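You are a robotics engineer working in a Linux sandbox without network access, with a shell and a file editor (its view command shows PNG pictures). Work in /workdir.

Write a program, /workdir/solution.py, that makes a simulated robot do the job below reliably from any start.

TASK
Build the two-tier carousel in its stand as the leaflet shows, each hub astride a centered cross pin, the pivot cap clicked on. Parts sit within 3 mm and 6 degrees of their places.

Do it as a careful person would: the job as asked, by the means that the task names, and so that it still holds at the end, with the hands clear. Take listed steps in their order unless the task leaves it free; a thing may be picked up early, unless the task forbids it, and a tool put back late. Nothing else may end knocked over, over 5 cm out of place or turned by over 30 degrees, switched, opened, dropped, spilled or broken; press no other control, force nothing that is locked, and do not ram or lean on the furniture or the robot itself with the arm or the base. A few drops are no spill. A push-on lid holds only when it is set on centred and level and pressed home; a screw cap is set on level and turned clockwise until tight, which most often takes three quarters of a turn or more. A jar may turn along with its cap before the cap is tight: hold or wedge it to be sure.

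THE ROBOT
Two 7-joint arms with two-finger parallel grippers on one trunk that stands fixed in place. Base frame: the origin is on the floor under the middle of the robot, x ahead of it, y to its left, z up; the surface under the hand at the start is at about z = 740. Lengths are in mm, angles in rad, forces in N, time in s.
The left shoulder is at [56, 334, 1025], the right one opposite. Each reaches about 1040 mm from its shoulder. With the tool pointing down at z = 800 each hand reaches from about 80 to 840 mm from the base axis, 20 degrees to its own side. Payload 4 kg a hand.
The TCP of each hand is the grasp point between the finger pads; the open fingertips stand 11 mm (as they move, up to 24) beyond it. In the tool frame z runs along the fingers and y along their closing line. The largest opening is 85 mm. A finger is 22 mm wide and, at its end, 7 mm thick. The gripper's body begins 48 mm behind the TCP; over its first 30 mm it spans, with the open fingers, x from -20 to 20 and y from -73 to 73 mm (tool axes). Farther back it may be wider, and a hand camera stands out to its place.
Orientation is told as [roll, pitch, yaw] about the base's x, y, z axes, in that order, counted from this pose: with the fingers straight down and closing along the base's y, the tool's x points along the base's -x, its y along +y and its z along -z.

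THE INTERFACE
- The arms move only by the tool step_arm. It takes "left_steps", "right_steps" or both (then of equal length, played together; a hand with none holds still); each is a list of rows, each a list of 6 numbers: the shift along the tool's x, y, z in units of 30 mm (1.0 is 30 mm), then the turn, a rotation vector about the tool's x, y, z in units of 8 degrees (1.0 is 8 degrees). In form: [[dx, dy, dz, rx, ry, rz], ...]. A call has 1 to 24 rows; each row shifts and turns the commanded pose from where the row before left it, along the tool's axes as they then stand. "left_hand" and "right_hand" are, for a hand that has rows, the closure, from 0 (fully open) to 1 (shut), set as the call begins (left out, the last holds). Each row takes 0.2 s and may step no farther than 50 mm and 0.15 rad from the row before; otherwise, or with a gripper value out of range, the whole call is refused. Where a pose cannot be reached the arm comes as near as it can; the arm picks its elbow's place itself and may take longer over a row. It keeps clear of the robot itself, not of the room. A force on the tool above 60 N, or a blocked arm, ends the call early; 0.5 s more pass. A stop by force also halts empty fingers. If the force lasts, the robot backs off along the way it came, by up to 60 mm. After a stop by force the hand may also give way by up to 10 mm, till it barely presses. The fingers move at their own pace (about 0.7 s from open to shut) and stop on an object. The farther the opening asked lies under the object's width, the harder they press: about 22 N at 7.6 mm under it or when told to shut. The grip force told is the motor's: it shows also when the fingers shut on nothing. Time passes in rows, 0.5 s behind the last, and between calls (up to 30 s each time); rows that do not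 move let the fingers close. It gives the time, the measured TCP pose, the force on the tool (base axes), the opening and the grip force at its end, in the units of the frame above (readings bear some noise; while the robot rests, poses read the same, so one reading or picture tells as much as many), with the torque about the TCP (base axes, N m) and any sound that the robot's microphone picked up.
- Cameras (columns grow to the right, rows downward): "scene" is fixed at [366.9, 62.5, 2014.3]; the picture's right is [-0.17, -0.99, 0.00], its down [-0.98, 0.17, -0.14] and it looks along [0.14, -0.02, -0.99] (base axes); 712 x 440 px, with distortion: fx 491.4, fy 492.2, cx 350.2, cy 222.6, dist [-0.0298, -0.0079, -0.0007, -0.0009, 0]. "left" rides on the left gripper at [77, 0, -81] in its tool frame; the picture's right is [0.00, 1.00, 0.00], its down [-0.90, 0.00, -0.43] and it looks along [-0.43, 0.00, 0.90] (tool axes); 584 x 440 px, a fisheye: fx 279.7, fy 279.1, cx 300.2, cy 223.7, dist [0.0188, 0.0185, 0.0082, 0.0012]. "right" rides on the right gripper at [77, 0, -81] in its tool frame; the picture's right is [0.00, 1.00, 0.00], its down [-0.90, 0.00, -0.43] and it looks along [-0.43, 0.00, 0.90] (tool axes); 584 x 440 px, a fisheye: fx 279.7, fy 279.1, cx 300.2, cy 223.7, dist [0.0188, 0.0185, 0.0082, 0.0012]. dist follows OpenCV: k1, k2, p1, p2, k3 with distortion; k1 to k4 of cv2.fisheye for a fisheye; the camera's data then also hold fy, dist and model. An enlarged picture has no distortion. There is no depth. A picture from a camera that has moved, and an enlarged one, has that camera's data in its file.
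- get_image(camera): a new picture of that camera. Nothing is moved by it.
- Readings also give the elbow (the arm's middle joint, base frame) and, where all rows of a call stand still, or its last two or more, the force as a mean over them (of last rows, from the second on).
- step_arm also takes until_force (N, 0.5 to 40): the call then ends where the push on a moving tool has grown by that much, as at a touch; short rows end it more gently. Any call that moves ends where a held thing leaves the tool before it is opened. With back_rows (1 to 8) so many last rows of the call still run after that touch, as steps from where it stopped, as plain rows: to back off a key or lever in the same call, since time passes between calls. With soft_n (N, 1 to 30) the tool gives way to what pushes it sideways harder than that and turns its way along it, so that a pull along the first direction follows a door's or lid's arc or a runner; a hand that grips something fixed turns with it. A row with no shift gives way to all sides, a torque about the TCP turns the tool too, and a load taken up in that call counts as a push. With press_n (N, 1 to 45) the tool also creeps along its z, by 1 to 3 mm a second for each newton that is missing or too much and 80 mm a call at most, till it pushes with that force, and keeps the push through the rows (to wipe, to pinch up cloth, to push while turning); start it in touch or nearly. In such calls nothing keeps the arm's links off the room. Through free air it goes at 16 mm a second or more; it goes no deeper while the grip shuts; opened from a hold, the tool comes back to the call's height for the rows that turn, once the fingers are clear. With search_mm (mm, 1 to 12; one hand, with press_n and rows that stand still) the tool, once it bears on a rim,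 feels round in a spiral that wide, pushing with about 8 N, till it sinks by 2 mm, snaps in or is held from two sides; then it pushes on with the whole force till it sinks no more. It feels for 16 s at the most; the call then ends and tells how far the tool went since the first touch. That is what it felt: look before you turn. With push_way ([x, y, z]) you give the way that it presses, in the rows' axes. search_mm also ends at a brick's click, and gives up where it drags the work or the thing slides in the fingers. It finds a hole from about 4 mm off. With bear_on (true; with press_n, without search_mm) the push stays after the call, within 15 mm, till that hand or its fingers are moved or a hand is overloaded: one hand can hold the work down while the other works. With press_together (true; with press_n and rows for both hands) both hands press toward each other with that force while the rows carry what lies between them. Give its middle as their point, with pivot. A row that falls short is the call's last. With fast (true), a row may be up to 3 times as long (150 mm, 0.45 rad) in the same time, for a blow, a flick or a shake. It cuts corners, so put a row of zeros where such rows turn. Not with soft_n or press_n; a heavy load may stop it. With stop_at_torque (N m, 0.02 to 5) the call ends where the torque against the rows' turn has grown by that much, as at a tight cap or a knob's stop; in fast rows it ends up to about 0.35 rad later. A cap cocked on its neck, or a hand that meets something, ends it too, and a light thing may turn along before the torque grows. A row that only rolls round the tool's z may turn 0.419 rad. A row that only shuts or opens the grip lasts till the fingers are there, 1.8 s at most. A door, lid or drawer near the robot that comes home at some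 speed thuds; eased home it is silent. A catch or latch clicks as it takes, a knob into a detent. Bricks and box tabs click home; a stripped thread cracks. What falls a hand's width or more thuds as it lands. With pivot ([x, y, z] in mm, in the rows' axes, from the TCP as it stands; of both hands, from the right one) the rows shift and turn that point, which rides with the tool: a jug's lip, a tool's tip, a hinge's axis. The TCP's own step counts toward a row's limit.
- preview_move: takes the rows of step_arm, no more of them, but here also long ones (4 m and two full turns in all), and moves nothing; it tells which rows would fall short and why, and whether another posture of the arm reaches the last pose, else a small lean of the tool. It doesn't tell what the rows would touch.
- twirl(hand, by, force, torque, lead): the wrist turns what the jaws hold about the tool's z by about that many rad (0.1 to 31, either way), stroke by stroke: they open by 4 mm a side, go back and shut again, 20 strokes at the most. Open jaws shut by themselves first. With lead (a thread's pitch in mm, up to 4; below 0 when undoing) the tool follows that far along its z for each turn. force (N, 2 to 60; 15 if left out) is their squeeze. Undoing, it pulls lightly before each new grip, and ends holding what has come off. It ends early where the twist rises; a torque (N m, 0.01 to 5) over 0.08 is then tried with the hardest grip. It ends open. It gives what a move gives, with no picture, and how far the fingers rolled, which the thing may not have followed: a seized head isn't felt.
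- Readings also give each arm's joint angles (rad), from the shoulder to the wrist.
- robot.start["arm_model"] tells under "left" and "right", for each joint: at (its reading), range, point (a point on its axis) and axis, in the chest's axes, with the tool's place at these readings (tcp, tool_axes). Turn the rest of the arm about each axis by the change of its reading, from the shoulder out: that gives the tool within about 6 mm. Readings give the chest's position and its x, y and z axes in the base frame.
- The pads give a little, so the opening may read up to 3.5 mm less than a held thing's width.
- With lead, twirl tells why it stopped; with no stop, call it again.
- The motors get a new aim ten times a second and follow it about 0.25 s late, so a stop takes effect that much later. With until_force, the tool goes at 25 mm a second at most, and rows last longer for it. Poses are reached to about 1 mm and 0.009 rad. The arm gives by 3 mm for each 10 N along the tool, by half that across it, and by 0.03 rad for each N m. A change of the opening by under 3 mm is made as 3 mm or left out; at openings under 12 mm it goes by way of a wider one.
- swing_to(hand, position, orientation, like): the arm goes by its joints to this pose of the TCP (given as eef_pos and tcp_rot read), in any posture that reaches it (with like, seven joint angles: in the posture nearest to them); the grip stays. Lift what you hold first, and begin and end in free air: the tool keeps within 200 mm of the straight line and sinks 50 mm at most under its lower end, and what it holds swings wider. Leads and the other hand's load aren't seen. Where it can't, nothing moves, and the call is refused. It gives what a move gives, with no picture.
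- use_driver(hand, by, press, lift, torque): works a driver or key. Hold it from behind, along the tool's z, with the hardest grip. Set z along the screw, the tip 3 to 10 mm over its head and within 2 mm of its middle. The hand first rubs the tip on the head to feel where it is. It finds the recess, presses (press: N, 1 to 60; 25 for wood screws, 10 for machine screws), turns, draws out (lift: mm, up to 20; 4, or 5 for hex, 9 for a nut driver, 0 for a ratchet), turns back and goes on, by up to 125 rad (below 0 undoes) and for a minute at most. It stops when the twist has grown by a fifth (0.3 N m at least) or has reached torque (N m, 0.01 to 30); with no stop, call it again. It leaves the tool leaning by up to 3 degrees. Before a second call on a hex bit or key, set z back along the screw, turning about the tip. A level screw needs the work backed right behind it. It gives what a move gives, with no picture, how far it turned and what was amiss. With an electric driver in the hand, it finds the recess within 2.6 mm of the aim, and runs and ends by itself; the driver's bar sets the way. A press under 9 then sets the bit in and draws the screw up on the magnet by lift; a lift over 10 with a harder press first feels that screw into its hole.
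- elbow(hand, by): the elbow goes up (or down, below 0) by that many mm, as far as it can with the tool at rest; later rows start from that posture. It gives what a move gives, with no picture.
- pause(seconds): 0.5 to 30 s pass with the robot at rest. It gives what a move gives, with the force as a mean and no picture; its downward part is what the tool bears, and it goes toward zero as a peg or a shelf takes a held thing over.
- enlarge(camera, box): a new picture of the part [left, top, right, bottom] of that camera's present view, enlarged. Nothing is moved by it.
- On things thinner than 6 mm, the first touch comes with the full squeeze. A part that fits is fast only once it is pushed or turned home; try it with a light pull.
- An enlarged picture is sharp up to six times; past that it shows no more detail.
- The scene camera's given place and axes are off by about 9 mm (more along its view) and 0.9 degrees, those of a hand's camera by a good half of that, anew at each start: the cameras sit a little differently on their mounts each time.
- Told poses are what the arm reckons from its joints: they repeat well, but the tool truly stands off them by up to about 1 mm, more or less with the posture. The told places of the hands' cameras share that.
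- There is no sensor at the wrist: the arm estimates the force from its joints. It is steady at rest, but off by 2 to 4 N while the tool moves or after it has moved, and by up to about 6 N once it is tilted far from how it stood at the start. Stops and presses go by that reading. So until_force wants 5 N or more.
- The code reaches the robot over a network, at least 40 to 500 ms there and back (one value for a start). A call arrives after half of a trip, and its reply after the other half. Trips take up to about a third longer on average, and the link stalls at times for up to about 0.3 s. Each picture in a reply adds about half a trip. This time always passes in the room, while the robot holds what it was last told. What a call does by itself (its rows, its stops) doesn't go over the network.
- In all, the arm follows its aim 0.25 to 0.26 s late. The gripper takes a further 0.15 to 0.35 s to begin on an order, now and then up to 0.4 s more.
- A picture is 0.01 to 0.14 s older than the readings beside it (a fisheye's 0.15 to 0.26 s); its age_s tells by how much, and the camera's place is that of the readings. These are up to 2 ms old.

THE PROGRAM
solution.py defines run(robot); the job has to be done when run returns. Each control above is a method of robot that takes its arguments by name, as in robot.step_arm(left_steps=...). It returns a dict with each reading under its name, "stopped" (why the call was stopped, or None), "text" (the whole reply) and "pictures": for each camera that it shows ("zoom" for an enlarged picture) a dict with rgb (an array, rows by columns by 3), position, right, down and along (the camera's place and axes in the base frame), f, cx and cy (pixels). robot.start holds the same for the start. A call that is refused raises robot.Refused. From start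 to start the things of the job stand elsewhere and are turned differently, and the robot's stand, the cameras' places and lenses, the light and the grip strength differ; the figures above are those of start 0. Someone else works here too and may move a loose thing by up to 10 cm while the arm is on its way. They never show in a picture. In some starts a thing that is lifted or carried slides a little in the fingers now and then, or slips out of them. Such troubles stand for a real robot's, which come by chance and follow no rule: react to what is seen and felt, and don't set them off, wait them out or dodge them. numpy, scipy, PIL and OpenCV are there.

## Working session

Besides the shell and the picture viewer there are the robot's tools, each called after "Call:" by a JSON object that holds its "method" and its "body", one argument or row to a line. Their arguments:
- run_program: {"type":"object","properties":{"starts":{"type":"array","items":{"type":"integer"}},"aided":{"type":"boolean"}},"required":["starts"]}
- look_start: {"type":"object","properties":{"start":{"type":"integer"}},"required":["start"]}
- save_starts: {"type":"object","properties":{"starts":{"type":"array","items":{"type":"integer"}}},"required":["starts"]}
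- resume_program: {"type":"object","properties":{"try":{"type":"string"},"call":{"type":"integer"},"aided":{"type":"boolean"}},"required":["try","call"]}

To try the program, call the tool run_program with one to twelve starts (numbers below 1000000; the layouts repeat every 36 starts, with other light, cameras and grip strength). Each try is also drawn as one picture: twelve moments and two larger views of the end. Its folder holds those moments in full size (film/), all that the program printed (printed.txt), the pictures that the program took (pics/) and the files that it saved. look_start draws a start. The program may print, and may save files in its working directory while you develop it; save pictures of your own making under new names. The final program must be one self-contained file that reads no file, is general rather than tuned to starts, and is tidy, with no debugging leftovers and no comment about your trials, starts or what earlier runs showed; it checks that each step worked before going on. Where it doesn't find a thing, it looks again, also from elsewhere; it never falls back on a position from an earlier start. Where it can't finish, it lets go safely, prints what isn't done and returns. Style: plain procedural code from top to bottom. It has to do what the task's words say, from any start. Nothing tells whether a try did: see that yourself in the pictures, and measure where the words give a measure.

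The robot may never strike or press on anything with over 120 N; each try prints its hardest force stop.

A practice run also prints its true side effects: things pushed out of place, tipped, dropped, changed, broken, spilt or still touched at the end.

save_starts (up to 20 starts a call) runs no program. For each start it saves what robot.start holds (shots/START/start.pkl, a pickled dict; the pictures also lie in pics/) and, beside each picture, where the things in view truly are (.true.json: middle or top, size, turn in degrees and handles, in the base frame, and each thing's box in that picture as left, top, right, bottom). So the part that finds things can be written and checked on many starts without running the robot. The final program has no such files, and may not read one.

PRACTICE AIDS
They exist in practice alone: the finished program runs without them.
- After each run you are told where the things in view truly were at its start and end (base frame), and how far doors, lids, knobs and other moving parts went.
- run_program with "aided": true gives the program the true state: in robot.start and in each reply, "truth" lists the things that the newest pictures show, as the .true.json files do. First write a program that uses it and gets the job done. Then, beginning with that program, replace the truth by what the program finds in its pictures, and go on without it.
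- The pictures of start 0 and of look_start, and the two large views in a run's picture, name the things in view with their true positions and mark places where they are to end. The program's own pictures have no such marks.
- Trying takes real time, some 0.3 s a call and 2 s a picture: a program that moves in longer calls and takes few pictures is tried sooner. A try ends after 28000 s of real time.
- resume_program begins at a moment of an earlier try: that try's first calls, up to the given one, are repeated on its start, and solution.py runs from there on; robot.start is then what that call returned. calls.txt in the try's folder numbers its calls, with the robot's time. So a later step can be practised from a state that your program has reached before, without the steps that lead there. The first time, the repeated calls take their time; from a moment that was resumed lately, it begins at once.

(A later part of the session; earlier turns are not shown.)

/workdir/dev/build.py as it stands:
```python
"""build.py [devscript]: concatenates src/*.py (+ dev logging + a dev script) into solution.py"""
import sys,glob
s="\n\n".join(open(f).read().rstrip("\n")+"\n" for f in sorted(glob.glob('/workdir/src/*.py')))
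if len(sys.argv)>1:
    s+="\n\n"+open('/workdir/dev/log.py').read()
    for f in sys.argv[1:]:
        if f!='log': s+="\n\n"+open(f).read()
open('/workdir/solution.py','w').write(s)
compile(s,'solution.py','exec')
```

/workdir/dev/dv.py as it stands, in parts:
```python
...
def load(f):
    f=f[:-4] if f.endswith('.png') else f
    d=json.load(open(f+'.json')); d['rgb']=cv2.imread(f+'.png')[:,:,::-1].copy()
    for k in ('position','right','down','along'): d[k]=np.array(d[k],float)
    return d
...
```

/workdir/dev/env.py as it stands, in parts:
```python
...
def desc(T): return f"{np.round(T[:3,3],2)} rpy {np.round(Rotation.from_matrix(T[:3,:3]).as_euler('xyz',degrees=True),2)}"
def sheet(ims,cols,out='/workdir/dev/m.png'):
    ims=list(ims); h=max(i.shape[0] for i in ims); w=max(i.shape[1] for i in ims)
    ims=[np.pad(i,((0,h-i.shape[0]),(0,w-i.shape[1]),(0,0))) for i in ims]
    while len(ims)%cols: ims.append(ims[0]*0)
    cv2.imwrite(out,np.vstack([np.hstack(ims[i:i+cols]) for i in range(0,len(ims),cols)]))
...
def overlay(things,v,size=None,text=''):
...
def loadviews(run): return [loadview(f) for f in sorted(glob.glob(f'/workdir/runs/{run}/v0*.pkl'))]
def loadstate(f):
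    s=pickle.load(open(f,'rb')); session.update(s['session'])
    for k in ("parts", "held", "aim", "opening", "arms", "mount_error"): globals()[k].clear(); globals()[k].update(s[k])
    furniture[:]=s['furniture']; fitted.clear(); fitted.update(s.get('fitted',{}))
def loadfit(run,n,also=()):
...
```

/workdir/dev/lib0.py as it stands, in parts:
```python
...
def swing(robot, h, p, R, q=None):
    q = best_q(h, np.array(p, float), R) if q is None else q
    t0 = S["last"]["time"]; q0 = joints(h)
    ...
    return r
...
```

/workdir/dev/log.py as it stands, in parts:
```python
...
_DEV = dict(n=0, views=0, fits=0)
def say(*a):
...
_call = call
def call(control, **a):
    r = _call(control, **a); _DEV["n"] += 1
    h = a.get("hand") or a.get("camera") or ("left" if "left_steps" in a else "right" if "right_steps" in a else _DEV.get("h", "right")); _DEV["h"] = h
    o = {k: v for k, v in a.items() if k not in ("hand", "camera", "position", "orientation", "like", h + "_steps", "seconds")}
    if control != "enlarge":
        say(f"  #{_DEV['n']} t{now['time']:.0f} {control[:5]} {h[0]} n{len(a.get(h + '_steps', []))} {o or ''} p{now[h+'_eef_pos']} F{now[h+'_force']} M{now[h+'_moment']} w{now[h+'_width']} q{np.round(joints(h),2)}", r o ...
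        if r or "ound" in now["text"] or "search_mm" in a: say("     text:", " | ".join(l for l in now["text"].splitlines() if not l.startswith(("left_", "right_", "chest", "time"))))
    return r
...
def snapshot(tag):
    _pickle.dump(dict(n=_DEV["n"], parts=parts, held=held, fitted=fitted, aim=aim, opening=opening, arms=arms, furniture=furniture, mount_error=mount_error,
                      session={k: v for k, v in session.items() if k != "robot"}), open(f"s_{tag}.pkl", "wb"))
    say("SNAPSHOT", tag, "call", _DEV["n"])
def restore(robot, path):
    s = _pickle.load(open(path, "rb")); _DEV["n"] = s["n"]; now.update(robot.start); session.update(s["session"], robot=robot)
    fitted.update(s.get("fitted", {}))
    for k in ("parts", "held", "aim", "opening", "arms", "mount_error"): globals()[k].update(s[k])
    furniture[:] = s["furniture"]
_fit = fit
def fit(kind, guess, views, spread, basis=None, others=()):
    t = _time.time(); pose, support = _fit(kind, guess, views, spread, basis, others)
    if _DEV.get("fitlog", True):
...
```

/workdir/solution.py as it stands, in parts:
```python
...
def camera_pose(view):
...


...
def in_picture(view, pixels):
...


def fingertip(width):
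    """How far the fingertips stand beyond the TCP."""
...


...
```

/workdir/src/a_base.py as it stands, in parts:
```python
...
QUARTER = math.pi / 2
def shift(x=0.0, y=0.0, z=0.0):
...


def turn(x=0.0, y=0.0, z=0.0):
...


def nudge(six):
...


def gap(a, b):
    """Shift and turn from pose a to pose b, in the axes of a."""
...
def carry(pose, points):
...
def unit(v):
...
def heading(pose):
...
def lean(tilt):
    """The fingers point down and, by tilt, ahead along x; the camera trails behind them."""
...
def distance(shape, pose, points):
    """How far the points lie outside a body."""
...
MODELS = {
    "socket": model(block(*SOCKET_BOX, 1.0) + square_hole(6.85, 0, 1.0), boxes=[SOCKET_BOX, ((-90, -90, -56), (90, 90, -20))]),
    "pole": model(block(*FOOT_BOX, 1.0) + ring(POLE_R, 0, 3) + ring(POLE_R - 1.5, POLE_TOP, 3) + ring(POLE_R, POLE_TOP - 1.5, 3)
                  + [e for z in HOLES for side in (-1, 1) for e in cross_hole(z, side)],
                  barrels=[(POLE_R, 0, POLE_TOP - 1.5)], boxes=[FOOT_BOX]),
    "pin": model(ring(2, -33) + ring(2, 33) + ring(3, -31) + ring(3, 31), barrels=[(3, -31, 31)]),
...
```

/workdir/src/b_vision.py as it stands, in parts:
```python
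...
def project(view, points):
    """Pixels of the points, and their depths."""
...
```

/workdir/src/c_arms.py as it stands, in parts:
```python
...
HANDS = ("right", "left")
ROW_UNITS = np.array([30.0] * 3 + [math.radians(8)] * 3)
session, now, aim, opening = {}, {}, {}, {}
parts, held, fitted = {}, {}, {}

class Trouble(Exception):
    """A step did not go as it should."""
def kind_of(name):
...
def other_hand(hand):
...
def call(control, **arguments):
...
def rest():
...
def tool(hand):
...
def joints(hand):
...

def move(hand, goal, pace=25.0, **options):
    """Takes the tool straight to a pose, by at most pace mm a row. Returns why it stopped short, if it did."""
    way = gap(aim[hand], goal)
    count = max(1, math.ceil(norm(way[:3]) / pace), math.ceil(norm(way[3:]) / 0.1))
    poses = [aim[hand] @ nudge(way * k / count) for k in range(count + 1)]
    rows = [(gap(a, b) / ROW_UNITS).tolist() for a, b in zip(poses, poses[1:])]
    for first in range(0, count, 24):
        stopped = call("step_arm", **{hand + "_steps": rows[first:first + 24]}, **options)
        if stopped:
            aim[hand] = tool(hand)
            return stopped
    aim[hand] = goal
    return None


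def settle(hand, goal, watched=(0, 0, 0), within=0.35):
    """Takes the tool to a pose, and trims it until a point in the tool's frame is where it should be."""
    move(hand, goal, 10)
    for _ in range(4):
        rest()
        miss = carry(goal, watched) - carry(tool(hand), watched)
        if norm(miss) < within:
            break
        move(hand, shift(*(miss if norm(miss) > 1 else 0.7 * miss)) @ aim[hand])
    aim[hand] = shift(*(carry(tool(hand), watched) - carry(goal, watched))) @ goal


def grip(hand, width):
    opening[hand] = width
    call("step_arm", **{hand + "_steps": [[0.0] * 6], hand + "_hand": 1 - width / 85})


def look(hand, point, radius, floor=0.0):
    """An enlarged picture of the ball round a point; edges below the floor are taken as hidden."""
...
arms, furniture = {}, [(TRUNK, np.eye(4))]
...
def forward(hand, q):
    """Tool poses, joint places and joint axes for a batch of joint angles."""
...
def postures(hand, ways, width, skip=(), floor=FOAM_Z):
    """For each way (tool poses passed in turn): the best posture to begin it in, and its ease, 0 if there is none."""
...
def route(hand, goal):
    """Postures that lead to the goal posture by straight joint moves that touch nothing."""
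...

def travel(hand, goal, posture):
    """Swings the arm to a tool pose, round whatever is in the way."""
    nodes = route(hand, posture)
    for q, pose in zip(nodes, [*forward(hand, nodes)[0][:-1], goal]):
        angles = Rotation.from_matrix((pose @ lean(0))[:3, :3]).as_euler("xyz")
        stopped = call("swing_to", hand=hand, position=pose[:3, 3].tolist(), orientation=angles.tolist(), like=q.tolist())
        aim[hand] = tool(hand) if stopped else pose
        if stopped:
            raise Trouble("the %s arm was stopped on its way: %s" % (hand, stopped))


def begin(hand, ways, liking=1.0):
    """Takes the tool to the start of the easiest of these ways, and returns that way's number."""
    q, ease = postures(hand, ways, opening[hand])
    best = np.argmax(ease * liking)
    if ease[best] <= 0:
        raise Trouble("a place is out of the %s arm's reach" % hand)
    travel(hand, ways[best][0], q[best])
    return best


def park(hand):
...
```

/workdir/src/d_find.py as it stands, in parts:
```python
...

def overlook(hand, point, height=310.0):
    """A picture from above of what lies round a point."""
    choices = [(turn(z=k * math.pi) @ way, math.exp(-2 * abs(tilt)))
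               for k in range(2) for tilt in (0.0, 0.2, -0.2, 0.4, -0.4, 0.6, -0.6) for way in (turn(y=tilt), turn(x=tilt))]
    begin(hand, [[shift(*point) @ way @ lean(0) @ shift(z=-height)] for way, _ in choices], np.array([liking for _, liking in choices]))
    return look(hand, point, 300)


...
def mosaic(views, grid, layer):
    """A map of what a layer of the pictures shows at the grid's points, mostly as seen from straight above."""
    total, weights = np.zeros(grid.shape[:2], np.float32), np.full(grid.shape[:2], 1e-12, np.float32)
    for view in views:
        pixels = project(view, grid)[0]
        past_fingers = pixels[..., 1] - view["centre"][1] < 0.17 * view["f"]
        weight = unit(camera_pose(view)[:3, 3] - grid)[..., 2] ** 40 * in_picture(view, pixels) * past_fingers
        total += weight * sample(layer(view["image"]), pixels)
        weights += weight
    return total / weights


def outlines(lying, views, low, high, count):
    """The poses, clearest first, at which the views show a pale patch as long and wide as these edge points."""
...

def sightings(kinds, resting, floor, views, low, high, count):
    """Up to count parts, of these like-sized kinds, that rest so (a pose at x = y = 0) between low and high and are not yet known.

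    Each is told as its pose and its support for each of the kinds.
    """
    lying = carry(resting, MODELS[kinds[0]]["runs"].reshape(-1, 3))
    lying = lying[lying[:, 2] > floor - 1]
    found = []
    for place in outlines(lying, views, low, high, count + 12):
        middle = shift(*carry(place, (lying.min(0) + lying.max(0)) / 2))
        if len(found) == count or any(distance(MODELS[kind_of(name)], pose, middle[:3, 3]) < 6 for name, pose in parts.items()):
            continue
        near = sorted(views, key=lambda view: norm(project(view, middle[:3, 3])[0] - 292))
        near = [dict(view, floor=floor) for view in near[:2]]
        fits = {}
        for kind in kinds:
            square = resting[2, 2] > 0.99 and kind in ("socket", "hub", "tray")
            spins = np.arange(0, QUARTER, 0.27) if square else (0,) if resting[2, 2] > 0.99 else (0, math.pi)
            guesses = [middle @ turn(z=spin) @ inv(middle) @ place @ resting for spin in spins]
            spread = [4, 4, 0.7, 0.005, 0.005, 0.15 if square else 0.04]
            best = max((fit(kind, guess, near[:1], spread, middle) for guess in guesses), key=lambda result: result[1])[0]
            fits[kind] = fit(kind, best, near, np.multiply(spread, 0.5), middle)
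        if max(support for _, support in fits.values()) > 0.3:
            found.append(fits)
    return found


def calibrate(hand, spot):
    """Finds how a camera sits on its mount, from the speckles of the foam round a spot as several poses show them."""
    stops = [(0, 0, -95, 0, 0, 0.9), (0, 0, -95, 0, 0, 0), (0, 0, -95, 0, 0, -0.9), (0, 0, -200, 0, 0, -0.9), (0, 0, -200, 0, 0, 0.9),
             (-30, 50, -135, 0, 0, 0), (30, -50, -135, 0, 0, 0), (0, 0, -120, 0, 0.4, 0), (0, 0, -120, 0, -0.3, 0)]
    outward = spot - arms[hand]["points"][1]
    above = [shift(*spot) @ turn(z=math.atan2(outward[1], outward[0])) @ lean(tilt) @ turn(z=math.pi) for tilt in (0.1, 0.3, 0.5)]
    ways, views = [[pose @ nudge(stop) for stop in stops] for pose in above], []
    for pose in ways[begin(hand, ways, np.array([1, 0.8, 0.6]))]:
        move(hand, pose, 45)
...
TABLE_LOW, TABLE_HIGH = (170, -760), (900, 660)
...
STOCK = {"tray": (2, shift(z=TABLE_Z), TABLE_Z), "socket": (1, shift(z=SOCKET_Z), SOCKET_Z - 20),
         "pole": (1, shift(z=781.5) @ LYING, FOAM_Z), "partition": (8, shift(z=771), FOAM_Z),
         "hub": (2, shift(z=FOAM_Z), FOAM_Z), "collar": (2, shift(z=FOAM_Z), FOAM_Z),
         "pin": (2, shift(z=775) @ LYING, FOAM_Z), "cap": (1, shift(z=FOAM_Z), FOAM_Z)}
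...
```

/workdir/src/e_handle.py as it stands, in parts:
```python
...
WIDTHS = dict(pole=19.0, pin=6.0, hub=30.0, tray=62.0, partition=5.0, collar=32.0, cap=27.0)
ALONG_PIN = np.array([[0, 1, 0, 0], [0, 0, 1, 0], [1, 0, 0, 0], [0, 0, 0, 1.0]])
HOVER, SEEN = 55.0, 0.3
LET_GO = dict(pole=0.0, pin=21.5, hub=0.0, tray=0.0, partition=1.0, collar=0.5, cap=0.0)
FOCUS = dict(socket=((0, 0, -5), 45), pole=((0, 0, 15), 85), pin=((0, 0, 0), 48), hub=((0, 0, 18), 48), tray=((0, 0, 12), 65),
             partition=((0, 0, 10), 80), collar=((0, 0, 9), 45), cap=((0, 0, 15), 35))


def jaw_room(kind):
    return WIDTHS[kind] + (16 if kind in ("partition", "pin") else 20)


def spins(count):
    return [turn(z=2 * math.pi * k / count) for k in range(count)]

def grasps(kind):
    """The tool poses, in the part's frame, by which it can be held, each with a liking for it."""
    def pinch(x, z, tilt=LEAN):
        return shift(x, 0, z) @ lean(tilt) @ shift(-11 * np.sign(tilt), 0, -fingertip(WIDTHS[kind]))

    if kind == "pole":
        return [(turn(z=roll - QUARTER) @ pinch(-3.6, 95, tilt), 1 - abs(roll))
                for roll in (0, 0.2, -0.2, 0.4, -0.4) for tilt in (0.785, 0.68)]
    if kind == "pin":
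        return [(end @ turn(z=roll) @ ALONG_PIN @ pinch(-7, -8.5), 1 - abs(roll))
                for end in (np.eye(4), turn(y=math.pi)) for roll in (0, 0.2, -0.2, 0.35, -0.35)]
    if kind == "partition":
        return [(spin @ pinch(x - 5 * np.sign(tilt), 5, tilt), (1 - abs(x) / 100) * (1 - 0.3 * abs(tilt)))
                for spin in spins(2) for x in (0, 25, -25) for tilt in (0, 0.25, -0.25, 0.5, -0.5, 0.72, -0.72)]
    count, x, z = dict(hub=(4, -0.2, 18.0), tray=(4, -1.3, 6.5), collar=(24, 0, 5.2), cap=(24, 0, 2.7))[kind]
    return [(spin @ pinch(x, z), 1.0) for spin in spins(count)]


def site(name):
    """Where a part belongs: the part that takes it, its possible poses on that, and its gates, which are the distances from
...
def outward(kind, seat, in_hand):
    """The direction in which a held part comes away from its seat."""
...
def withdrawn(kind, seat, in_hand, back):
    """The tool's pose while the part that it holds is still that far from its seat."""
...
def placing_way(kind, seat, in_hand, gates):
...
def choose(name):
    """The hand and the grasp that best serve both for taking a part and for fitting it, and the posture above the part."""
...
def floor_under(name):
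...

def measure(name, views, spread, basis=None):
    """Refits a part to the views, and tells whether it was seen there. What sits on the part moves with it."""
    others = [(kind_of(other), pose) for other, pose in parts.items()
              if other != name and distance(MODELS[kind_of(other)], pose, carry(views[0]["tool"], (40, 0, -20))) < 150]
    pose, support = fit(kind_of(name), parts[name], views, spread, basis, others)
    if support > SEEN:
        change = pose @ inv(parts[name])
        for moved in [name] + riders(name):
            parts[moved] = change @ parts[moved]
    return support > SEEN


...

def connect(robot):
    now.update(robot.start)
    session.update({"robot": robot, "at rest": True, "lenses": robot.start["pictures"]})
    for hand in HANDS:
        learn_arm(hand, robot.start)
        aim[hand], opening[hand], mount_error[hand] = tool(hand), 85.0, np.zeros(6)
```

```bash
cd /workdir && cat > /tmp/a.py <<'EOF'
exec(open('/workdir/dev/env.py').read())
def sviews(run): return [v for v in loadviews(run) if v['id']<=85 and v['f']<400]
ims=[]
for run in ('012_start0','011_start0','012_start8','012_start11','012_start2','013_start19'):
    loadstate(f'/workdir/runs/{run}/s_survey.pkl'); views=sviews(run); P=dict(parts); parts.clear()
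    count,resting,floor=STOCK['pole']
    lying = carry(resting, MODELS['pole']["runs"].reshape(-1, 3)); place=outlines(lying,views,TABLE_LOW,TABLE_HIGH,1)[0]
    middle = shift(*carry(place, (lying.min(0) + lying.max(0)) / 2))
    near = sorted(views, key=lambda view: norm(project(view, middle[:3, 3])[0] - 292))[:2]
    r=[fit('pole',middle@turn(z=s)@inv(middle)@place@resting,near[:1],[4,4,.7,.005,.005,.04],middle) for s in (0,math.pi)]
    print(run,desc(middle),heading(place)*57.3,[v['id'] for v in near],[(desc(p),round(s,2)) for p,s in r])
    if run=='012_start0': ims+=[overlay([('pole',p,()) for p,s in r],v) for v in near]+[overlay([],views[-1])]
sheet(ims,3)
EOF
python3 /tmp/a.py
```

```text
012_start0 [ 821.  -236.5  781.5] rpy [0. 0. 0.] 2.8649999999999998 [85, 54] [('[ 814.14 -120.81  781.66] rpy [90.   -0.02  1.34]', 0.33), ('[ 837.9  -355.11  781.51] rpy [  90.03    0.   -175.13]', 0.37)]
011_start0 [ 822.5 -236.5  781.5] rpy [0. 0. 0.] 2.8649999999999998 [85, 54] [('[ 817.39 -119.93  781.56] rpy [89.98 -0.01  5.16]', 0.43), ('[ 838.01 -354.93  781.63] rpy [  89.97    0.   -175.31]', 0.39)]
012_start8 [ 656.  -442.   781.5] rpy [0. 0. 0.] 177.63 [85, 51] [('[ 653.32 -558.9   781.54] rpy [ 90.01   0.   178.14]', 0.51), ('[ 660.47 -323.56  781.34] rpy [90.04  0.   -1.69]', 0.62)]
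012_start11 [ 788.  -319.   781.5] rpy [0. 0. 0.] 177.63 [85, 51] [('[ 789.89 -437.09  781.37] rpy [ 90.07   0.   179.89]', 0.37), ('[ 792.09 -202.03  781.32] rpy [89.98 -0.02 -0.55]', 0.39)]
012_start2 [ 669.5 -374.5  781.5] rpy [0. 0. 0.] 174.76500000000001 [85, 51] [('[ 660.33 -492.6   781.55] rpy [ 90.02  -0.   174.66]', 0.51), ('[ 681.68 -257.82  781.17] rpy [90.02  0.   -5.14]', 0.63)]
013_start19 [ 675.5 -176.5  781.5] rpy [0. 0. 0.] 2.8649999999999998 [54, 85] [('[670.21 -60.05 781.57] rpy [89.99  0.    3.19]', 0.58), ('[ 683.5  -294.81  781.47] rpy [  89.98   -0.01 -176.75]', 0.47)]
```

View /workdir/dev/m.png

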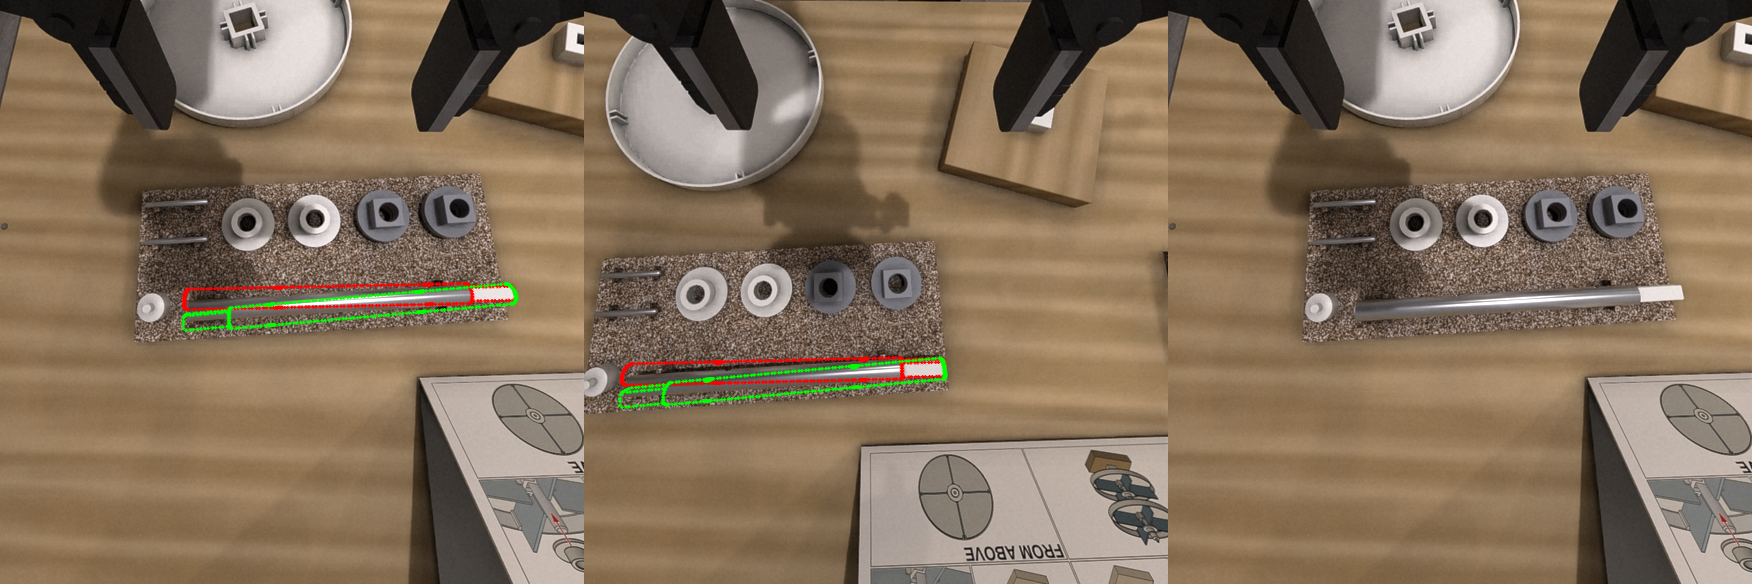

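```bash
cd /workdir && cat > /tmp/a.py <<'EOF'
exec(open('/workdir/dev/env.py').read())
import re
def state(run,tag):
    loadstate(f'/workdir/runs/{run}/s_{tag}.pkl'); n=pickle.load(open(f'/workdir/runs/{run}/s_{tag}.pkl','rb'))['n']
    for l in open(f'/workdir/runs/{run}/log.txt'):
        m=re.match(r'\s+#(\d+) t\d+ \S+ (\w) .*q\[([^\]]*)\]',l)
        if m and int(m[1])<=n:
            h={'r':'right','l':'left'}[m[2]]; now[h+'_joint angles']=np.array(m[3].split(),float)
    for h in HANDS:
        now[h+'_eef_pos']=aim[h][:3,3]; now[h+'_tcp_rot']=Rotation.from_matrix((aim[h]@lean(0))[:3,:3]).as_euler('xyz')
state('012_start11','hub1_held')
hand='right'; name,ih=held[hand]; base,seats,gates=site(name)
ways=[placing_way('hub',parts[base]@s,ih,gates) for s in seats]
q,e=postures(hand,ways,opening[hand]); print(q,e); b=e.argmax()
nodes=route(hand,q[b]); print(joints(hand),desc(tool(hand)),joints('left'),desc(tool('left')))
for n in nodes: print(n,desc(forward(hand,n)[0][0]),forward(hand,n)[1][0][[3,5]].ravel())
print(arms[hand]['range'].T)
for t in np.linspace(0,1,11):
    x=joints(hand)+t*(nodes[0]-joints(hand)); print(x,forward(hand,x)[0][0,:3,3])
EOF
python3 /tmp/a.py
```

```text
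[[ 0.3   1.09 -1.32  0.23  0.39  2.36 -1.38]
 [ 1.1   0.33  0.05  1.41  0.73  1.31  1.61]] [0.   0.48]
[-0.16  1.03 -0.07  0.97 -0.7   1.31 -1.23] [ 705.6 -206.3  882. ] rpy [-180.     42.    -91.59] [-0.58 -0.01  0.1   1.76 -0.    1.39 -0.89] [ 300.  520. 1080.] rpy [-180.    0.   90.]
[0.84 0.39 0.1  1.16 0.5  1.4  1.57] [ 548.89  -73.67 1159.19] rpy [168.82  31.02 131.59] [ 172.59 -213.54 1413.17  400.17    3.34 1419.46]
[1.1  0.33 0.05 1.41 0.73 1.31 1.61] [ 472.19   -7.27 1140.15] rpy [-179.82   41.9   161.59] [ 126.36 -212.47 1423.37  276.47   58.75 1370.64]
[[-3.05 -2.2  -3.05  0.03 -3.05 -2.04 -3.05]
 [ 3.05  2.2   3.05  2.53  3.05  2.04  3.05]]
[-0.16  1.03 -0.07  0.97 -0.7   1.31 -1.23] [ 704.09 -206.02  882.94]
[-0.06  0.97 -0.05  0.99 -0.58  1.32 -0.95] [ 679.84 -177.62  893.08]
[ 0.04  0.9  -0.04  1.01 -0.46  1.33 -0.67] [ 657.49 -155.53  906.55]
[ 0.14  0.84 -0.02  1.03 -0.34  1.34 -0.39] [ 637.65 -138.39  923.85]
[ 0.24  0.78 -0.    1.05 -0.22  1.35 -0.11] [ 620.51 -124.89  945.28]
[ 0.34  0.71  0.02  1.06 -0.1   1.36  0.17] [ 605.86 -113.86  971.02]
[0.44 0.65 0.03 1.08 0.02 1.36 0.45] [ 593.22 -104.39 1001.08]
[0.54 0.58 0.05 1.1  0.14 1.37 0.73] [ 581.94  -95.82 1035.29]
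[0.64 0.52 0.07 1.12 0.26 1.38 1.01] [ 571.26  -87.83 1073.36]
[0.74 0.46 0.09 1.14 0.38 1.39 1.29] [ 560.45  -80.37 1114.84]
[0.84 0.39 0.1  1.16 0.5  1.4  1.57] [ 548.89  -73.67 1159.19]
```

```bash
cd /workdir && cat > dev/r_x.py <<'EOF'
def run(robot):
    restore(robot, "/workdir/runs/012_start11/s_hub1_held.pkl")
    hand = "right"; name, ih = held[hand]; base, seats, gates = site(name)
    ways = [placing_way("hub", parts[base] @ s, ih, gates) for s in seats]
    q, e = postures(hand, ways, opening[hand]); b = e.argmax()
    nodes = route(hand, q[b]); q0 = joints(hand); print("from", q0, desc(tool(hand)))
    for n in nodes: print("node", n, desc(forward(hand, n)[0][0]))
    def go(x):
        pose = forward(hand, x)[0][0]
        angles = Rotation.from_matrix((pose @ lean(0))[:3, :3]).as_euler("xyz")
        try:
            call("swing_to", hand=hand, position=pose[:3, 3].tolist(), orientation=angles.tolist(), like=x.tolist()); print("ok", x, joints(hand)); return True
        except robot.Refused as r:
            print("refused", x, r)
    if not go(nodes[0]):
        for t in (0.25, 0.5, 0.75, 1): go(q0 + t * (nodes[0] - q0))
    for n in nodes[1:]: go(n)
EOF
python3 dev/build.py dev/r_x.py; tail -3 runs/012_start11/calls.txt | cut -c1-200
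```

```text
210 327.8 s step_arm
211 329.9 s step_arm
212 331.5 s step_arm
```

Call:
{"method": "resume_program", "body": {
  "try": "012_start11",
  "call": 212
}}

```text
start 11: the program ran to its end; ended at 348 s after 6 calls; force stops 0; side effects: car hub1 is still touched; picture: runs/014_start11/film.png
truly, at the start (base frame, mm): carousel stand middle [477.0, -11.0, 768.0], turned -19.0 degrees; carousel pole middle [788.0, -320.0, 781.0], turned -2.0 degrees; cross pin middle [673.0, -494.0, 775.0], turned -92.0 degrees; tray hub middle [706.0, -200.0, 778.0], turned -92.0 degrees; carousel tray middle [415.0, 324.0, 753.0], turned -160.0 degrees; tray partition middle [747.0, 383.0, 771.0], turned -7.0 degrees; tray partition middle [742.0, 348.0, 771.0], turned -7.0 degrees; tray partition middle [737.0, 312.0, 771.0], turned -7.0 degrees; tray partition middle [733.0, 276.0, 771.0], turned -7.0 degrees; retaining collar middle [702.0, -347.0, 769.0], turned -92.0 degrees; cross pin middle [713.0, -495.0, 775.0], turned -92.0 degrees; tray hub middle [704.0, -273.0, 778.0], turned -92.0 degrees; carousel tray middle [444.0, -404.0, 753.0], turned -159.0 degrees; tray partition middle [728.0, 240.0, 771.0], turned -7.0 degrees; tray partition middle [724.0, 205.0, 771.0], turned -7.0 degrees; tray partition middle [719.0, 169.0, 771.0], turned -7.0 degrees
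truly, at the end (base frame, mm): carousel stand middle [479.0, -6.0, 768.0], turned -19.0 degrees; carousel pole middle [479.0, -6.0, 913.0], turned 71.0 degrees; cross pin middle [477.0, -12.0, 835.0], turned 71.0 degrees; tray hub middle [478.0, -9.0, 1116.0], turned 162.0 degrees; carousel tray middle [415.0, 324.0, 753.0], turned -160.0 degrees; tray partition middle [747.0, 383.0, 771.0], turned -7.0 degrees; tray partition middle [742.0, 348.0, 771.0], turned -7.0 degrees; tray partition middle [737.0, 312.0, 771.0], turned -7.0 degrees; tray partition middle [733.0, 276.0, 771.0], turned -7.0 degrees; retaining collar middle [702.0, -347.0, 769.0], turned -92.0 degrees; cross pin middle [713.0, -495.0, 775.0], turned -92.0 degrees; tray hub middle [704.0, -273.0, 778.0], turned -92.0 degrees; carousel tray middle [444.0, -404.0, 753.0], turned -159.0 degrees; tray partition middle [728.0, 240.0, 771.0], turned -7.0 degrees; tray partition middle [724.0, 205.0, 771.0], turned -7.0 degrees; tray partition middle [719.0, 169.0, 771.0], turned -7.0 degrees
from [-0.16  1.03 -0.07  0.97 -0.7   1.31 -1.23] [ 705.7 -207.3  882.3] rpy [179.77  42.11 -91.71]
node [0.84 0.39 0.1  1.16 0.5  1.4  1.57] [ 549.04  -73.55 1159.2 ] rpy [168.8   31.02 131.6 ]
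node [1.1  0.33 0.05 1.41 0.73 1.31 1.61] [ 472.19   -7.27 1140.15] rpy [-179.82   41.9   161.59]
refused [0.84 0.39 0.1  1.16 0.5  1.4  1.57] it found no way there; nothing moved
ok [ 0.09  0.87 -0.03  1.02 -0.4   1.33 -0.53] [ 0.08  0.87 -0.04  1.02 -0.39  1.33 -0.53]
ok [ 0.34  0.71  0.02  1.06 -0.1   1.35  0.17] [ 0.33  0.71  0.01  1.07 -0.09  1.35  0.17]
ok [0.59 0.55 0.06 1.11 0.2  1.38 0.87] [0.57 0.56 0.03 1.1  0.22 1.39 0.86]
ok [0.84 0.39 0.1  1.16 0.5  1.4  1.57] [0.82 0.39 0.09 1.16 0.51 1.4  1.56]
ok [1.1  0.33 0.05 1.41 0.73 1.31 1.61] [ 1.05  0.33 -0.01  1.41  0.74  1.33  1.6 ]
```

```bash
cd /workdir && python3 - <<'EOF'
p='src/c_arms.py'; s=open(p).read()
old=s[s.index("def move(hand"):s.index("def grip(hand")]
new='''def move(hand, goal, pace=25.0, **options):
    """Takes the tool straight to a pose, by at most pace mm a row. Returns why it stopped short, if it did."""
    start, way = aim[hand], gap(aim[hand], goal)
    count = max(1, math.ceil(norm(way[:3]) / pace), math.ceil(norm(way[3:]) / 0.1))
    poses = [start @ nudge(way * k / count) for k in range(count + 1)]
    rows = [(gap(a, b) / ROW_UNITS).tolist() for a, b in zip(poses, poses[1:])]
    for first in range(0, count, 24):
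        stopped = call("step_arm", **{hand + "_steps": rows[first:first + 24]}, **options)
        if stopped:
            aim[hand] = start @ nudge(way * np.clip(gap(start, tool(hand))[:3] @ way[:3] / max(way[:3] @ way[:3], 1e-6), 0, 1))
            return stopped
    aim[hand] = goal
    return None


def settle(hand, goal):
    """Takes the tool to a pose, and makes up for it where the arm sags."""
    move(hand, goal, 10)
    for _ in range(2):
        rest()
        miss = goal[:3, 3] - tool(hand)[:3, 3]
        if norm(miss) < 1.0:
            break
        move(hand, shift(*(miss - 0.4 * unit(miss))) @ goal)
        aim[hand] = goal


'''
s=s.replace(old,new)
old=s[s.index("def travel(hand"):s.index("def begin(hand")]
new='''def swing(hand, posture, goal=None, splits=4):
    """One straight joint move. A long one, or one that the arm refuses, is made in halves."""
    pose = forward(hand, posture)[0][0] if goal is None else goal
    if np.abs(posture - joints(hand)).max() < 1.8 or not splits:
        angles = Rotation.from_matrix((pose @ lean(0))[:3, :3]).as_euler("xyz")
        try:
            stopped = call("swing_to", hand=hand, position=pose[:3, 3].tolist(), orientation=angles.tolist(), like=posture.tolist())
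        except session["robot"].Refused:
            if not splits:
                raise Trouble("the %s arm refuses its way" % hand)
        else:
            aim[hand] = tool(hand) if stopped else pose
            if stopped:
                raise Trouble("the %s arm was stopped on its way: %s" % (hand, stopped))
            return
    swing(hand, (joints(hand) + posture) / 2, None, splits - 1)
    swing(hand, posture, goal, splits - 1)


def travel(hand, goal, posture):
    """Swings the arm to a tool pose, round whatever is in the way."""
    for node in route(hand, posture)[:-1]:
        swing(hand, node)
    swing(hand, posture, goal)


'''
s=s.replace(old,new); open(p,'w').write(s)

p='src/a_base.py'; s=open(p).read()
s=s.rstrip("\n")+'''
FOCUS = dict(socket=((0, 0, -5), 45), pole=((0, 0, 15), 85), pin=((0, 0, 0), 48), hub=((0, 0, 18), 48), tray=((0, 0, 12), 65),
             partition=((0, 0, 10), 80), collar=((0, 0, 9), 45), cap=((0, 0, 15), 35))


def focus(kind, pose):
    """The middle and the radius of the ball that holds a part's telling features."""
    point, radius = FOCUS[kind]
    return carry(pose, point), radius
'''
open(p,'w').write(s)

p='src/d_find.py'; s=open(p).read()
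old=s[s.index("def sightings("):s.index("def calibrate(")]
new='''def past_fingers(view, points):
    pixels = project(view, points)[0]
    return in_picture(view, pixels) & (pixels[..., 1] - view["centre"][1] < 0.17 * view["f"])


def sightings(kinds, resting, floor, views, low, high, count):
    """Up to count parts, of these like-sized kinds, that rest so (a pose at x = y = 0) between low and high and are not yet known.

    Each is told as its pose and its support for each of the kinds. The last view is the present one: what it shows is enlarged.
    """
    lying = carry(resting, MODELS[kinds[0]]["runs"].reshape(-1, 3))
    lying = lying[lying[:, 2] > floor - 1]
    found = []
    for place in outlines(lying, views, low, high, count + 12):
        middle = shift(*carry(place, (lying.min(0) + lying.max(0)) / 2))
        if len(found) == count or any(distance(MODELS[kind_of(name)], pose, middle[:3, 3]) < 6 for name, pose in parts.items()):
            continue
        near = sorted(views, key=lambda view: norm(project(view, middle[:3, 3])[0] - 292))
        near = [dict(view, floor=floor) for view in near[:2]]
        fits, closer = {}, {}
        for kind in kinds:
            square = resting[2, 2] > 0.99 and kind in ("socket", "hub", "tray")
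            spread, tried = [4, 4, 0.7, 0.005, 0.005, 0.15 if square else 0.02 if kind == "pole" else 0.05], []
            for spin in np.arange(0, QUARTER, 0.27) if square else (0,) if resting[2, 2] > 0.99 else (0, math.pi):
                guess = middle @ turn(z=spin) @ inv(middle) @ place @ resting
                point, radius = focus(kind, guess)
                key = spin if kind == "pole" else 0
                if key not in closer:
                    in_view = kind != "tray" and past_fingers(views[-1], point)
                    closer[key] = [look(views[-1]["hand"], point, radius + 10, floor)] if in_view else near
                tried.append((*fit(kind, guess, closer[key][:1], spread, middle), key))
            pose, _, key = max(tried, key=lambda result: result[1])
            fits[kind] = fit(kind, pose, closer[key], np.multiply(spread, 0.5), middle)
        if max(support for _, support in fits.values()) > SEEN:
            found.append(fits)
    return found


'''
s=s.replace(old,new)
s=s.replace('''        past_fingers = pixels[..., 1] - view["centre"][1] < 0.17 * view["f"]
        weight = unit(camera_pose(view)[:3, 3] - grid)[..., 2] ** 40 * in_picture(view, pixels) * past_fingers
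''','''        weight = unit(camera_pose(view)[:3, 3] - grid)[..., 2] ** 40 * past_fingers(view, grid)
''')
s=s.replace("def overlook(","SEEN = 0.3\n\n\ndef overlook(",1)
open(p,'w').write(s)

p='src/e_handle.py'; s=open(p).read()
s=s.replace("HOVER, SEEN = 55.0, 0.3","HOVER = 55.0")
s=s[:s.index("FOCUS = dict(")]+s[s.index("\n\ndef jaw_room"):]
s=s.replace('''pinch(-3.6, 95, tilt), 1 - abs(roll))
                for roll in (0, 0.2, -0.2, 0.4, -0.4) for''','''pinch(-3.6, 95, tilt), 0.2 + 2 * abs(roll))
                for roll in (0, 0.25, -0.25, 0.4, -0.4) for''')
old=s[s.index("def measure(name"):s.index("def connect(robot)")]
new='''def refit(kind, guess, views, spread, basis, others):
    """A fit near the guess, or one farther off where that is clearly better."""
    near = fit(kind, guess, views, spread, basis, others)
    far = fit(kind, guess, views, np.multiply(spread, 4), basis, others)
    if far[1] > near[1] + 0.03:
        far = fit(kind, far[0], views, spread, basis, others)
    return far if far[1] > near[1] + 0.07 else near


def riders(name):
    return [rider for other, base in fitted.items() if base == name for rider in [other] + riders(other)]


def measure(name, views, spread, basis=None):
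    """Refits a part to the views, and tells whether it was seen there. What sits on the part moves with it."""
    others = [(kind_of(other), pose) for other, pose in parts.items()
              if other != name and distance(MODELS[kind_of(other)], pose, carry(views[0]["tool"], (40, 0, -20))) < 150]
    pose, support = refit(kind_of(name), parts[name], views, spread, basis, others)
    if support > SEEN:
        change = pose @ inv(parts[name])
        for moved in [name] + riders(name):
            parts[moved] = change @ parts[moved]
    return support > SEEN


def measure_load(hand, view):
    """Refits the held part in the hand, and tells whether it was seen there."""
    name, in_hand = held[hand]
    kind = kind_of(name)
    others = [(kind_of(other), inv(view["tool"]) @ parts[other]) for other in ("pole", "socket") if other in parts]
    pads = shift(z=fingertip(WIDTHS[kind]) - 10) @ turn(y=math.atan2(in_hand[0, 2], in_hand[2, 2]))
    spread = [0.6, 0.3, 1.5, 0.004, 0.015, 0.03 if kind == "pole" else 0.004]
    pose, support = refit(kind, in_hand, [dict(view, tool=np.eye(4), floor=-1000, load=[])], spread, pads, others)
    if support > SEEN:
        held[hand] = (name, pose)
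    return support > SEEN


def stereo(hand, point, radius, floor=0.0, orbit=False):
    """Two pictures of a point, from left and right of where the tool is; in an orbit the tool turns round the point."""
    middle, views = aim[hand], []
    for side in (1, -1):
        move(hand, shift(*point) @ turn(z=0.17 * side) @ shift(*-point) @ middle if orbit else middle @ shift(y=30 * side))
        views.append(look(hand, point, radius, floor))
    return views


def take(hand, name, grasp):
    """Shuts the fingers, which are round the part."""
    width = WIDTHS[kind_of(name)]
    offset = gap(tool(hand), parts[name] @ grasp)
    grip(hand, max(0.0, width - 10))
    if not -4.5 < now[hand + "_width"] - width < 1.5:
        raise Trouble("the fingers missed the %s" % name)
    opening[hand] = width
    held[hand] = (name, shift(offset[0], 0, offset[2]) @ inv(grasp))
    del parts[name]


def release(hand):
    name, in_hand = held.pop(hand)
    parts[name] = tool(hand) @ in_hand
    grip(hand, jaw_room(kind_of(name)))


def fetch(name):
    """Picks a part up, and returns the hand that holds it."""
    kind = kind_of(name)
    hand, grasp, posture = choose(name)
    park(other_hand(hand))
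    if abs(opening[hand] - jaw_room(kind)) > 1:
        grip(hand, jaw_room(kind))
    travel(hand, shift(z=HOVER) @ parts[name] @ grasp, posture)
    point, radius = focus(kind, parts[name])
    tilt = 0.02 if kind in ("partition", "pole") else 0.003
    if not measure(name, stereo(hand, point, radius, floor_under(name)), [2, 2, 0.7, tilt, tilt, 0.025], shift(*point)):
        raise Trouble("the %s is not where it was" % name)
    move(hand, shift(z=HOVER - 10) @ parts[name] @ grasp)
    if move(hand, shift(z=3) @ parts[name] @ grasp, 5, until_force=8):
        raise Trouble("the fingers met something at the %s" % name)
    settle(hand, parts[name] @ grasp)
    if not measure(name, [look(hand, point, radius, floor_under(name))], [0.5, 0.5, 0.4, 0.003, 0.003, 0.005], shift(*point)):
        raise Trouble("the %s is not between the fingers" % name)
    take(hand, name, grasp)
    if move(hand, shift(z=25) @ aim[hand], 4, until_force=15) or move(hand, shift(z=HOVER) @ aim[hand], 15):
        raise Trouble("the %s did not come up freely" % name)
    return hand


PLAY = dict(socket=[2, 2, 0.7, 0.003, 0.003, 0.02], pole=[1.2, 1.2, 0.4, 0.005, 0.005, 0.01], tray=[1.5, 1.5, 1, 0.012, 0.012, 0.02])
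TRIES = [(0, 0, 0), (0, 0, 1), (0, 0, -1), (0.8, 0, 0), (-0.8, 0, 0), (0, 0.8, 0), (0, -0.8, 0), (0, 0, 2), (0, 0, -2)]


def seat_of(name):
    base, seats, _ = site(name)
    return parts[base] @ seats[chosen[name]]


def target(hand, back):
    """The tool's pose while its load is still that far from its seat."""
    name, in_hand = held[hand]
    return withdrawn(kind_of(name), seat_of(name), in_hand, back)


def still_out(hand):
    """How far the held part is from its seat."""
    name, in_hand = held[hand]
    ends = [(-55, 0, 0), (55, 0, 0)] if kind_of(name) == "partition" else [(0, 0, 0)]
    return max((carry(tool(hand) @ in_hand, ends) - carry(seat_of(name), ends)) @ outward(kind_of(name), seat_of(name), in_hand))


def sight(hand, twice=False):
    """Looks at the held part and at what takes it, and refits both."""
    name, in_hand = held[hand]
    kind, (base, _, gates) = kind_of(name), site(name)
    threaded = base == "pole" and kind != "pin" and still_out(hand) < gates[0] - 40
    height, radius = dict(pole=(0, 75), partition=(-10, 120), tray=(25, 65)).get(kind, (0, 55))
    point = carry(tool(hand) @ in_hand, (0, 0, height))
    views = stereo(hand, point, radius, orbit=threaded) if twice else [look(hand, point, radius)]
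    if not measure_load(hand, views[-1]):
        raise Trouble("the %s is not seen in the hand" % name)
    if kind != "tray" or threaded:
        views = [dict(view, load=[(kind, view["tool"] @ held[hand][1])]) for view in views]
        if not measure(base, views, np.multiply(PLAY[kind_of(base)], 1 if twice else 0.35)) and twice:
            raise Trouble("the %s is not where it was" % base)


def enter(hand, gate):
    """Feeds the held part through a gate; where it catches, it backs off, looks again and tries a little aside."""
    name = held[hand][0]
    for x, y, spin in TRIES:
        aside = nudge((x, y, 0, 0, 0, spin * dict(pole=0.05, partition=0.004).get(kind_of(name), 0.02)))
        in_hand = held[hand][1]
        settle(hand, target(hand, gate + 2.5) @ in_hand @ aside @ inv(in_hand))
        move(hand, target(hand, max(gate - 5.5, 0)) @ in_hand @ aside @ inv(in_hand), 1.2, until_force=7)
        sight(hand)
        if still_out(hand) < gate - 3.5:
            held[hand] = (name, held[hand][1] @ inv(aside))
            return
        move(hand, shift(*7 * outward(kind_of(name), seat_of(name), in_hand)) @ aim[hand], 4)
        sight(hand)
    raise Trouble("the %s does not go in" % name)


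def mount(hand):
    """Takes the held part to its place, lines it up by sight, feeds it in and lets it go."""
    name, in_hand = held[hand]
    kind, (base, seats, gates) = kind_of(name), site(name)
    chosen[name] = begin(hand, [placing_way(kind, parts[base] @ seat, in_hand, gates) for seat in seats])
    sight(hand, twice=kind != "tray")
    move(hand, target(hand, gates[0] + 12))
    for gate in gates:
        if gate < gates[0]:
            if move(hand, target(hand, gate + 9), 5, until_force=10):
                raise Trouble("the %s sticks on the pole" % name)
            sight(hand, twice=kind == "tray")
            move(hand, target(hand, gate + 8))
        enter(hand, gate)
    if still_out(hand) > LET_GO[kind] + 10:
        move(hand, target(hand, LET_GO[kind] + 6), 5, until_force=10)
    move(hand, target(hand, LET_GO[kind]), 1.5, until_force=7)
    sight(hand)
    if still_out(hand) > LET_GO[kind] + 2.5:
        raise Trouble("the %s does not go home" % name)
    release(hand)
    fitted[name] = base
    if kind == "pin":
        centre_pin(hand, name, in_hand)
        return inspect(hand, name)
    move(hand, aim[hand] @ shift(z=-50))
    return inspect(hand, name)


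def inspect(hand, name):
    """Measures a part that has been let go against what takes it, and returns how it sits: its shift and turn from its seat."""
    base, middle = site(name)[0], aim[hand]
    views = stereo(hand, *focus(kind_of(name), parts[name]))
    move(hand, middle)
    measure(base, views, PLAY[kind_of(base)])
    if not measure(name, views, [1, 1, 1, 0.012, 0.012, 0.015]):
        raise Trouble("the %s is not seen in its place" % name)
    return gap(seat_of(name), parts[name])


def centre_pin(hand, name, in_hand):
    """Takes a pin that is part way in anew by its end, and pushes it on till it is centred."""
    home = withdrawn("pin", seat_of(name), in_hand, LET_GO["pin"])
    grasp = inv(seat_of(name)) @ home
    for _ in range(3):
        move(hand, parts[name] @ grasp @ shift(z=-45))
        if abs(inspect(hand, name)[2]) < 1.2:
            return
        move(hand, parts[name] @ grasp @ shift(z=-6), 10)
        settle(hand, parts[name] @ grasp)
        take(hand, name, grasp)
        del fitted[name]
        sight(hand)
        settle(hand, target(hand, still_out(hand)))
        move(hand, target(hand, 0), 2, until_force=8)
        release(hand)
        fitted[name] = "pole"
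    raise Trouble("the %s cannot be centred" % name)


'''
s=s.replace(old,new); open(p,'w').write(s)
p='src/c_arms.py'; s=open(p).read()
s=s.replace("parts, held, fitted = {}, {}, {}","parts, held, fitted, chosen = {}, {}, {}, {}"); open(p,'w').write(s)
p='dev/log.py'; s=open(p).read()
s=s.replace("fitted=fitted,","fitted=fitted, chosen=chosen,").replace('''fitted.update(s.get("fitted", {}))''','''fitted.update(s.get("fitted", {})); chosen.update(s.get("chosen", {}))''')
# log refits instead of single fits
s=s.replace("_fit = fit\ndef fit(kind, guess, views, spread, basis=None, others=()):\n    t = _time.time(); pose, support = _fit(kind, guess, views, spread, basis, others)","_fit = refit\ndef refit(kind, guess, views, spread, basis=None, others=()):\n    t = _time.time(); pose, support = _fit(kind, guess, views, spread, basis, others)")
s=s.replace("    r = _call(control, **a); _DEV[\"n\"] += 1\n","""    try: r = _call(control, **a)
    except session["robot"].Refused as e:
        say("  REFUSED", control, e); _DEV["n"] += 1; raise
    _DEV["n"] += 1
    if control == "swing_to" and np.abs(joints(a["hand"]) - a["like"]).max() > 0.3: say("  POSTURE DIFFERS", np.array(a["like"]))
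""")
s=s.replace('''    if control != "enlarge":''','''    if control == "pause": say(f"  #{_DEV['n']} pause miss", gap(aim[h], tool(h)) * [1,1,1,57.3,57.3,57.3], "F", now[h+'_force'])
    elif control != "enlarge":''')
s=s.replace('''if r or "ound" in now["text"]''','''if r or "ound" in now["text"] or "lick" in now["text"] or "hud" in now["text"]''')
open(p,'w').write(s)
p='dev/env.py'; s=open(p).read()
s=s.replace("fitted.update(s.get('fitted',{}))","fitted.update(s.get('fitted',{})); chosen.update(s.get('chosen',{}))")
s+='''import re
def state(run,tag):
    loadstate(f'/workdir/runs/{run}/s_{tag}.pkl'); n=pickle.load(open(f'/workdir/runs/{run}/s_{tag}.pkl','rb'))['n']
    for l in open(f'/workdir/runs/{run}/log.txt'):
        m=re.match(r'\\s+#(\\d+) t\\d+ \\S+ (\\w) .*q\\[([^\\]]*)\\]',l)
        if m and int(m[1])<=n:
            h={'r':'right','l':'left'}[m[2]]; now[h+'_joint angles']=np.array(m[3].split(),float)
    for h in HANDS:
        now[h+'_eef_pos']=aim[h][:3,3]; now[h+'_tcp_rot']=Rotation.from_matrix((aim[h]@lean(0))[:3,:3]).as_euler('xyz')
'''
open(p,'w').write(s)
EOF
python3 dev/build.py dev/r_b.py; python3 -m pyflakes solution.py 2>/dev/null | head
```

```text
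(no output)
```

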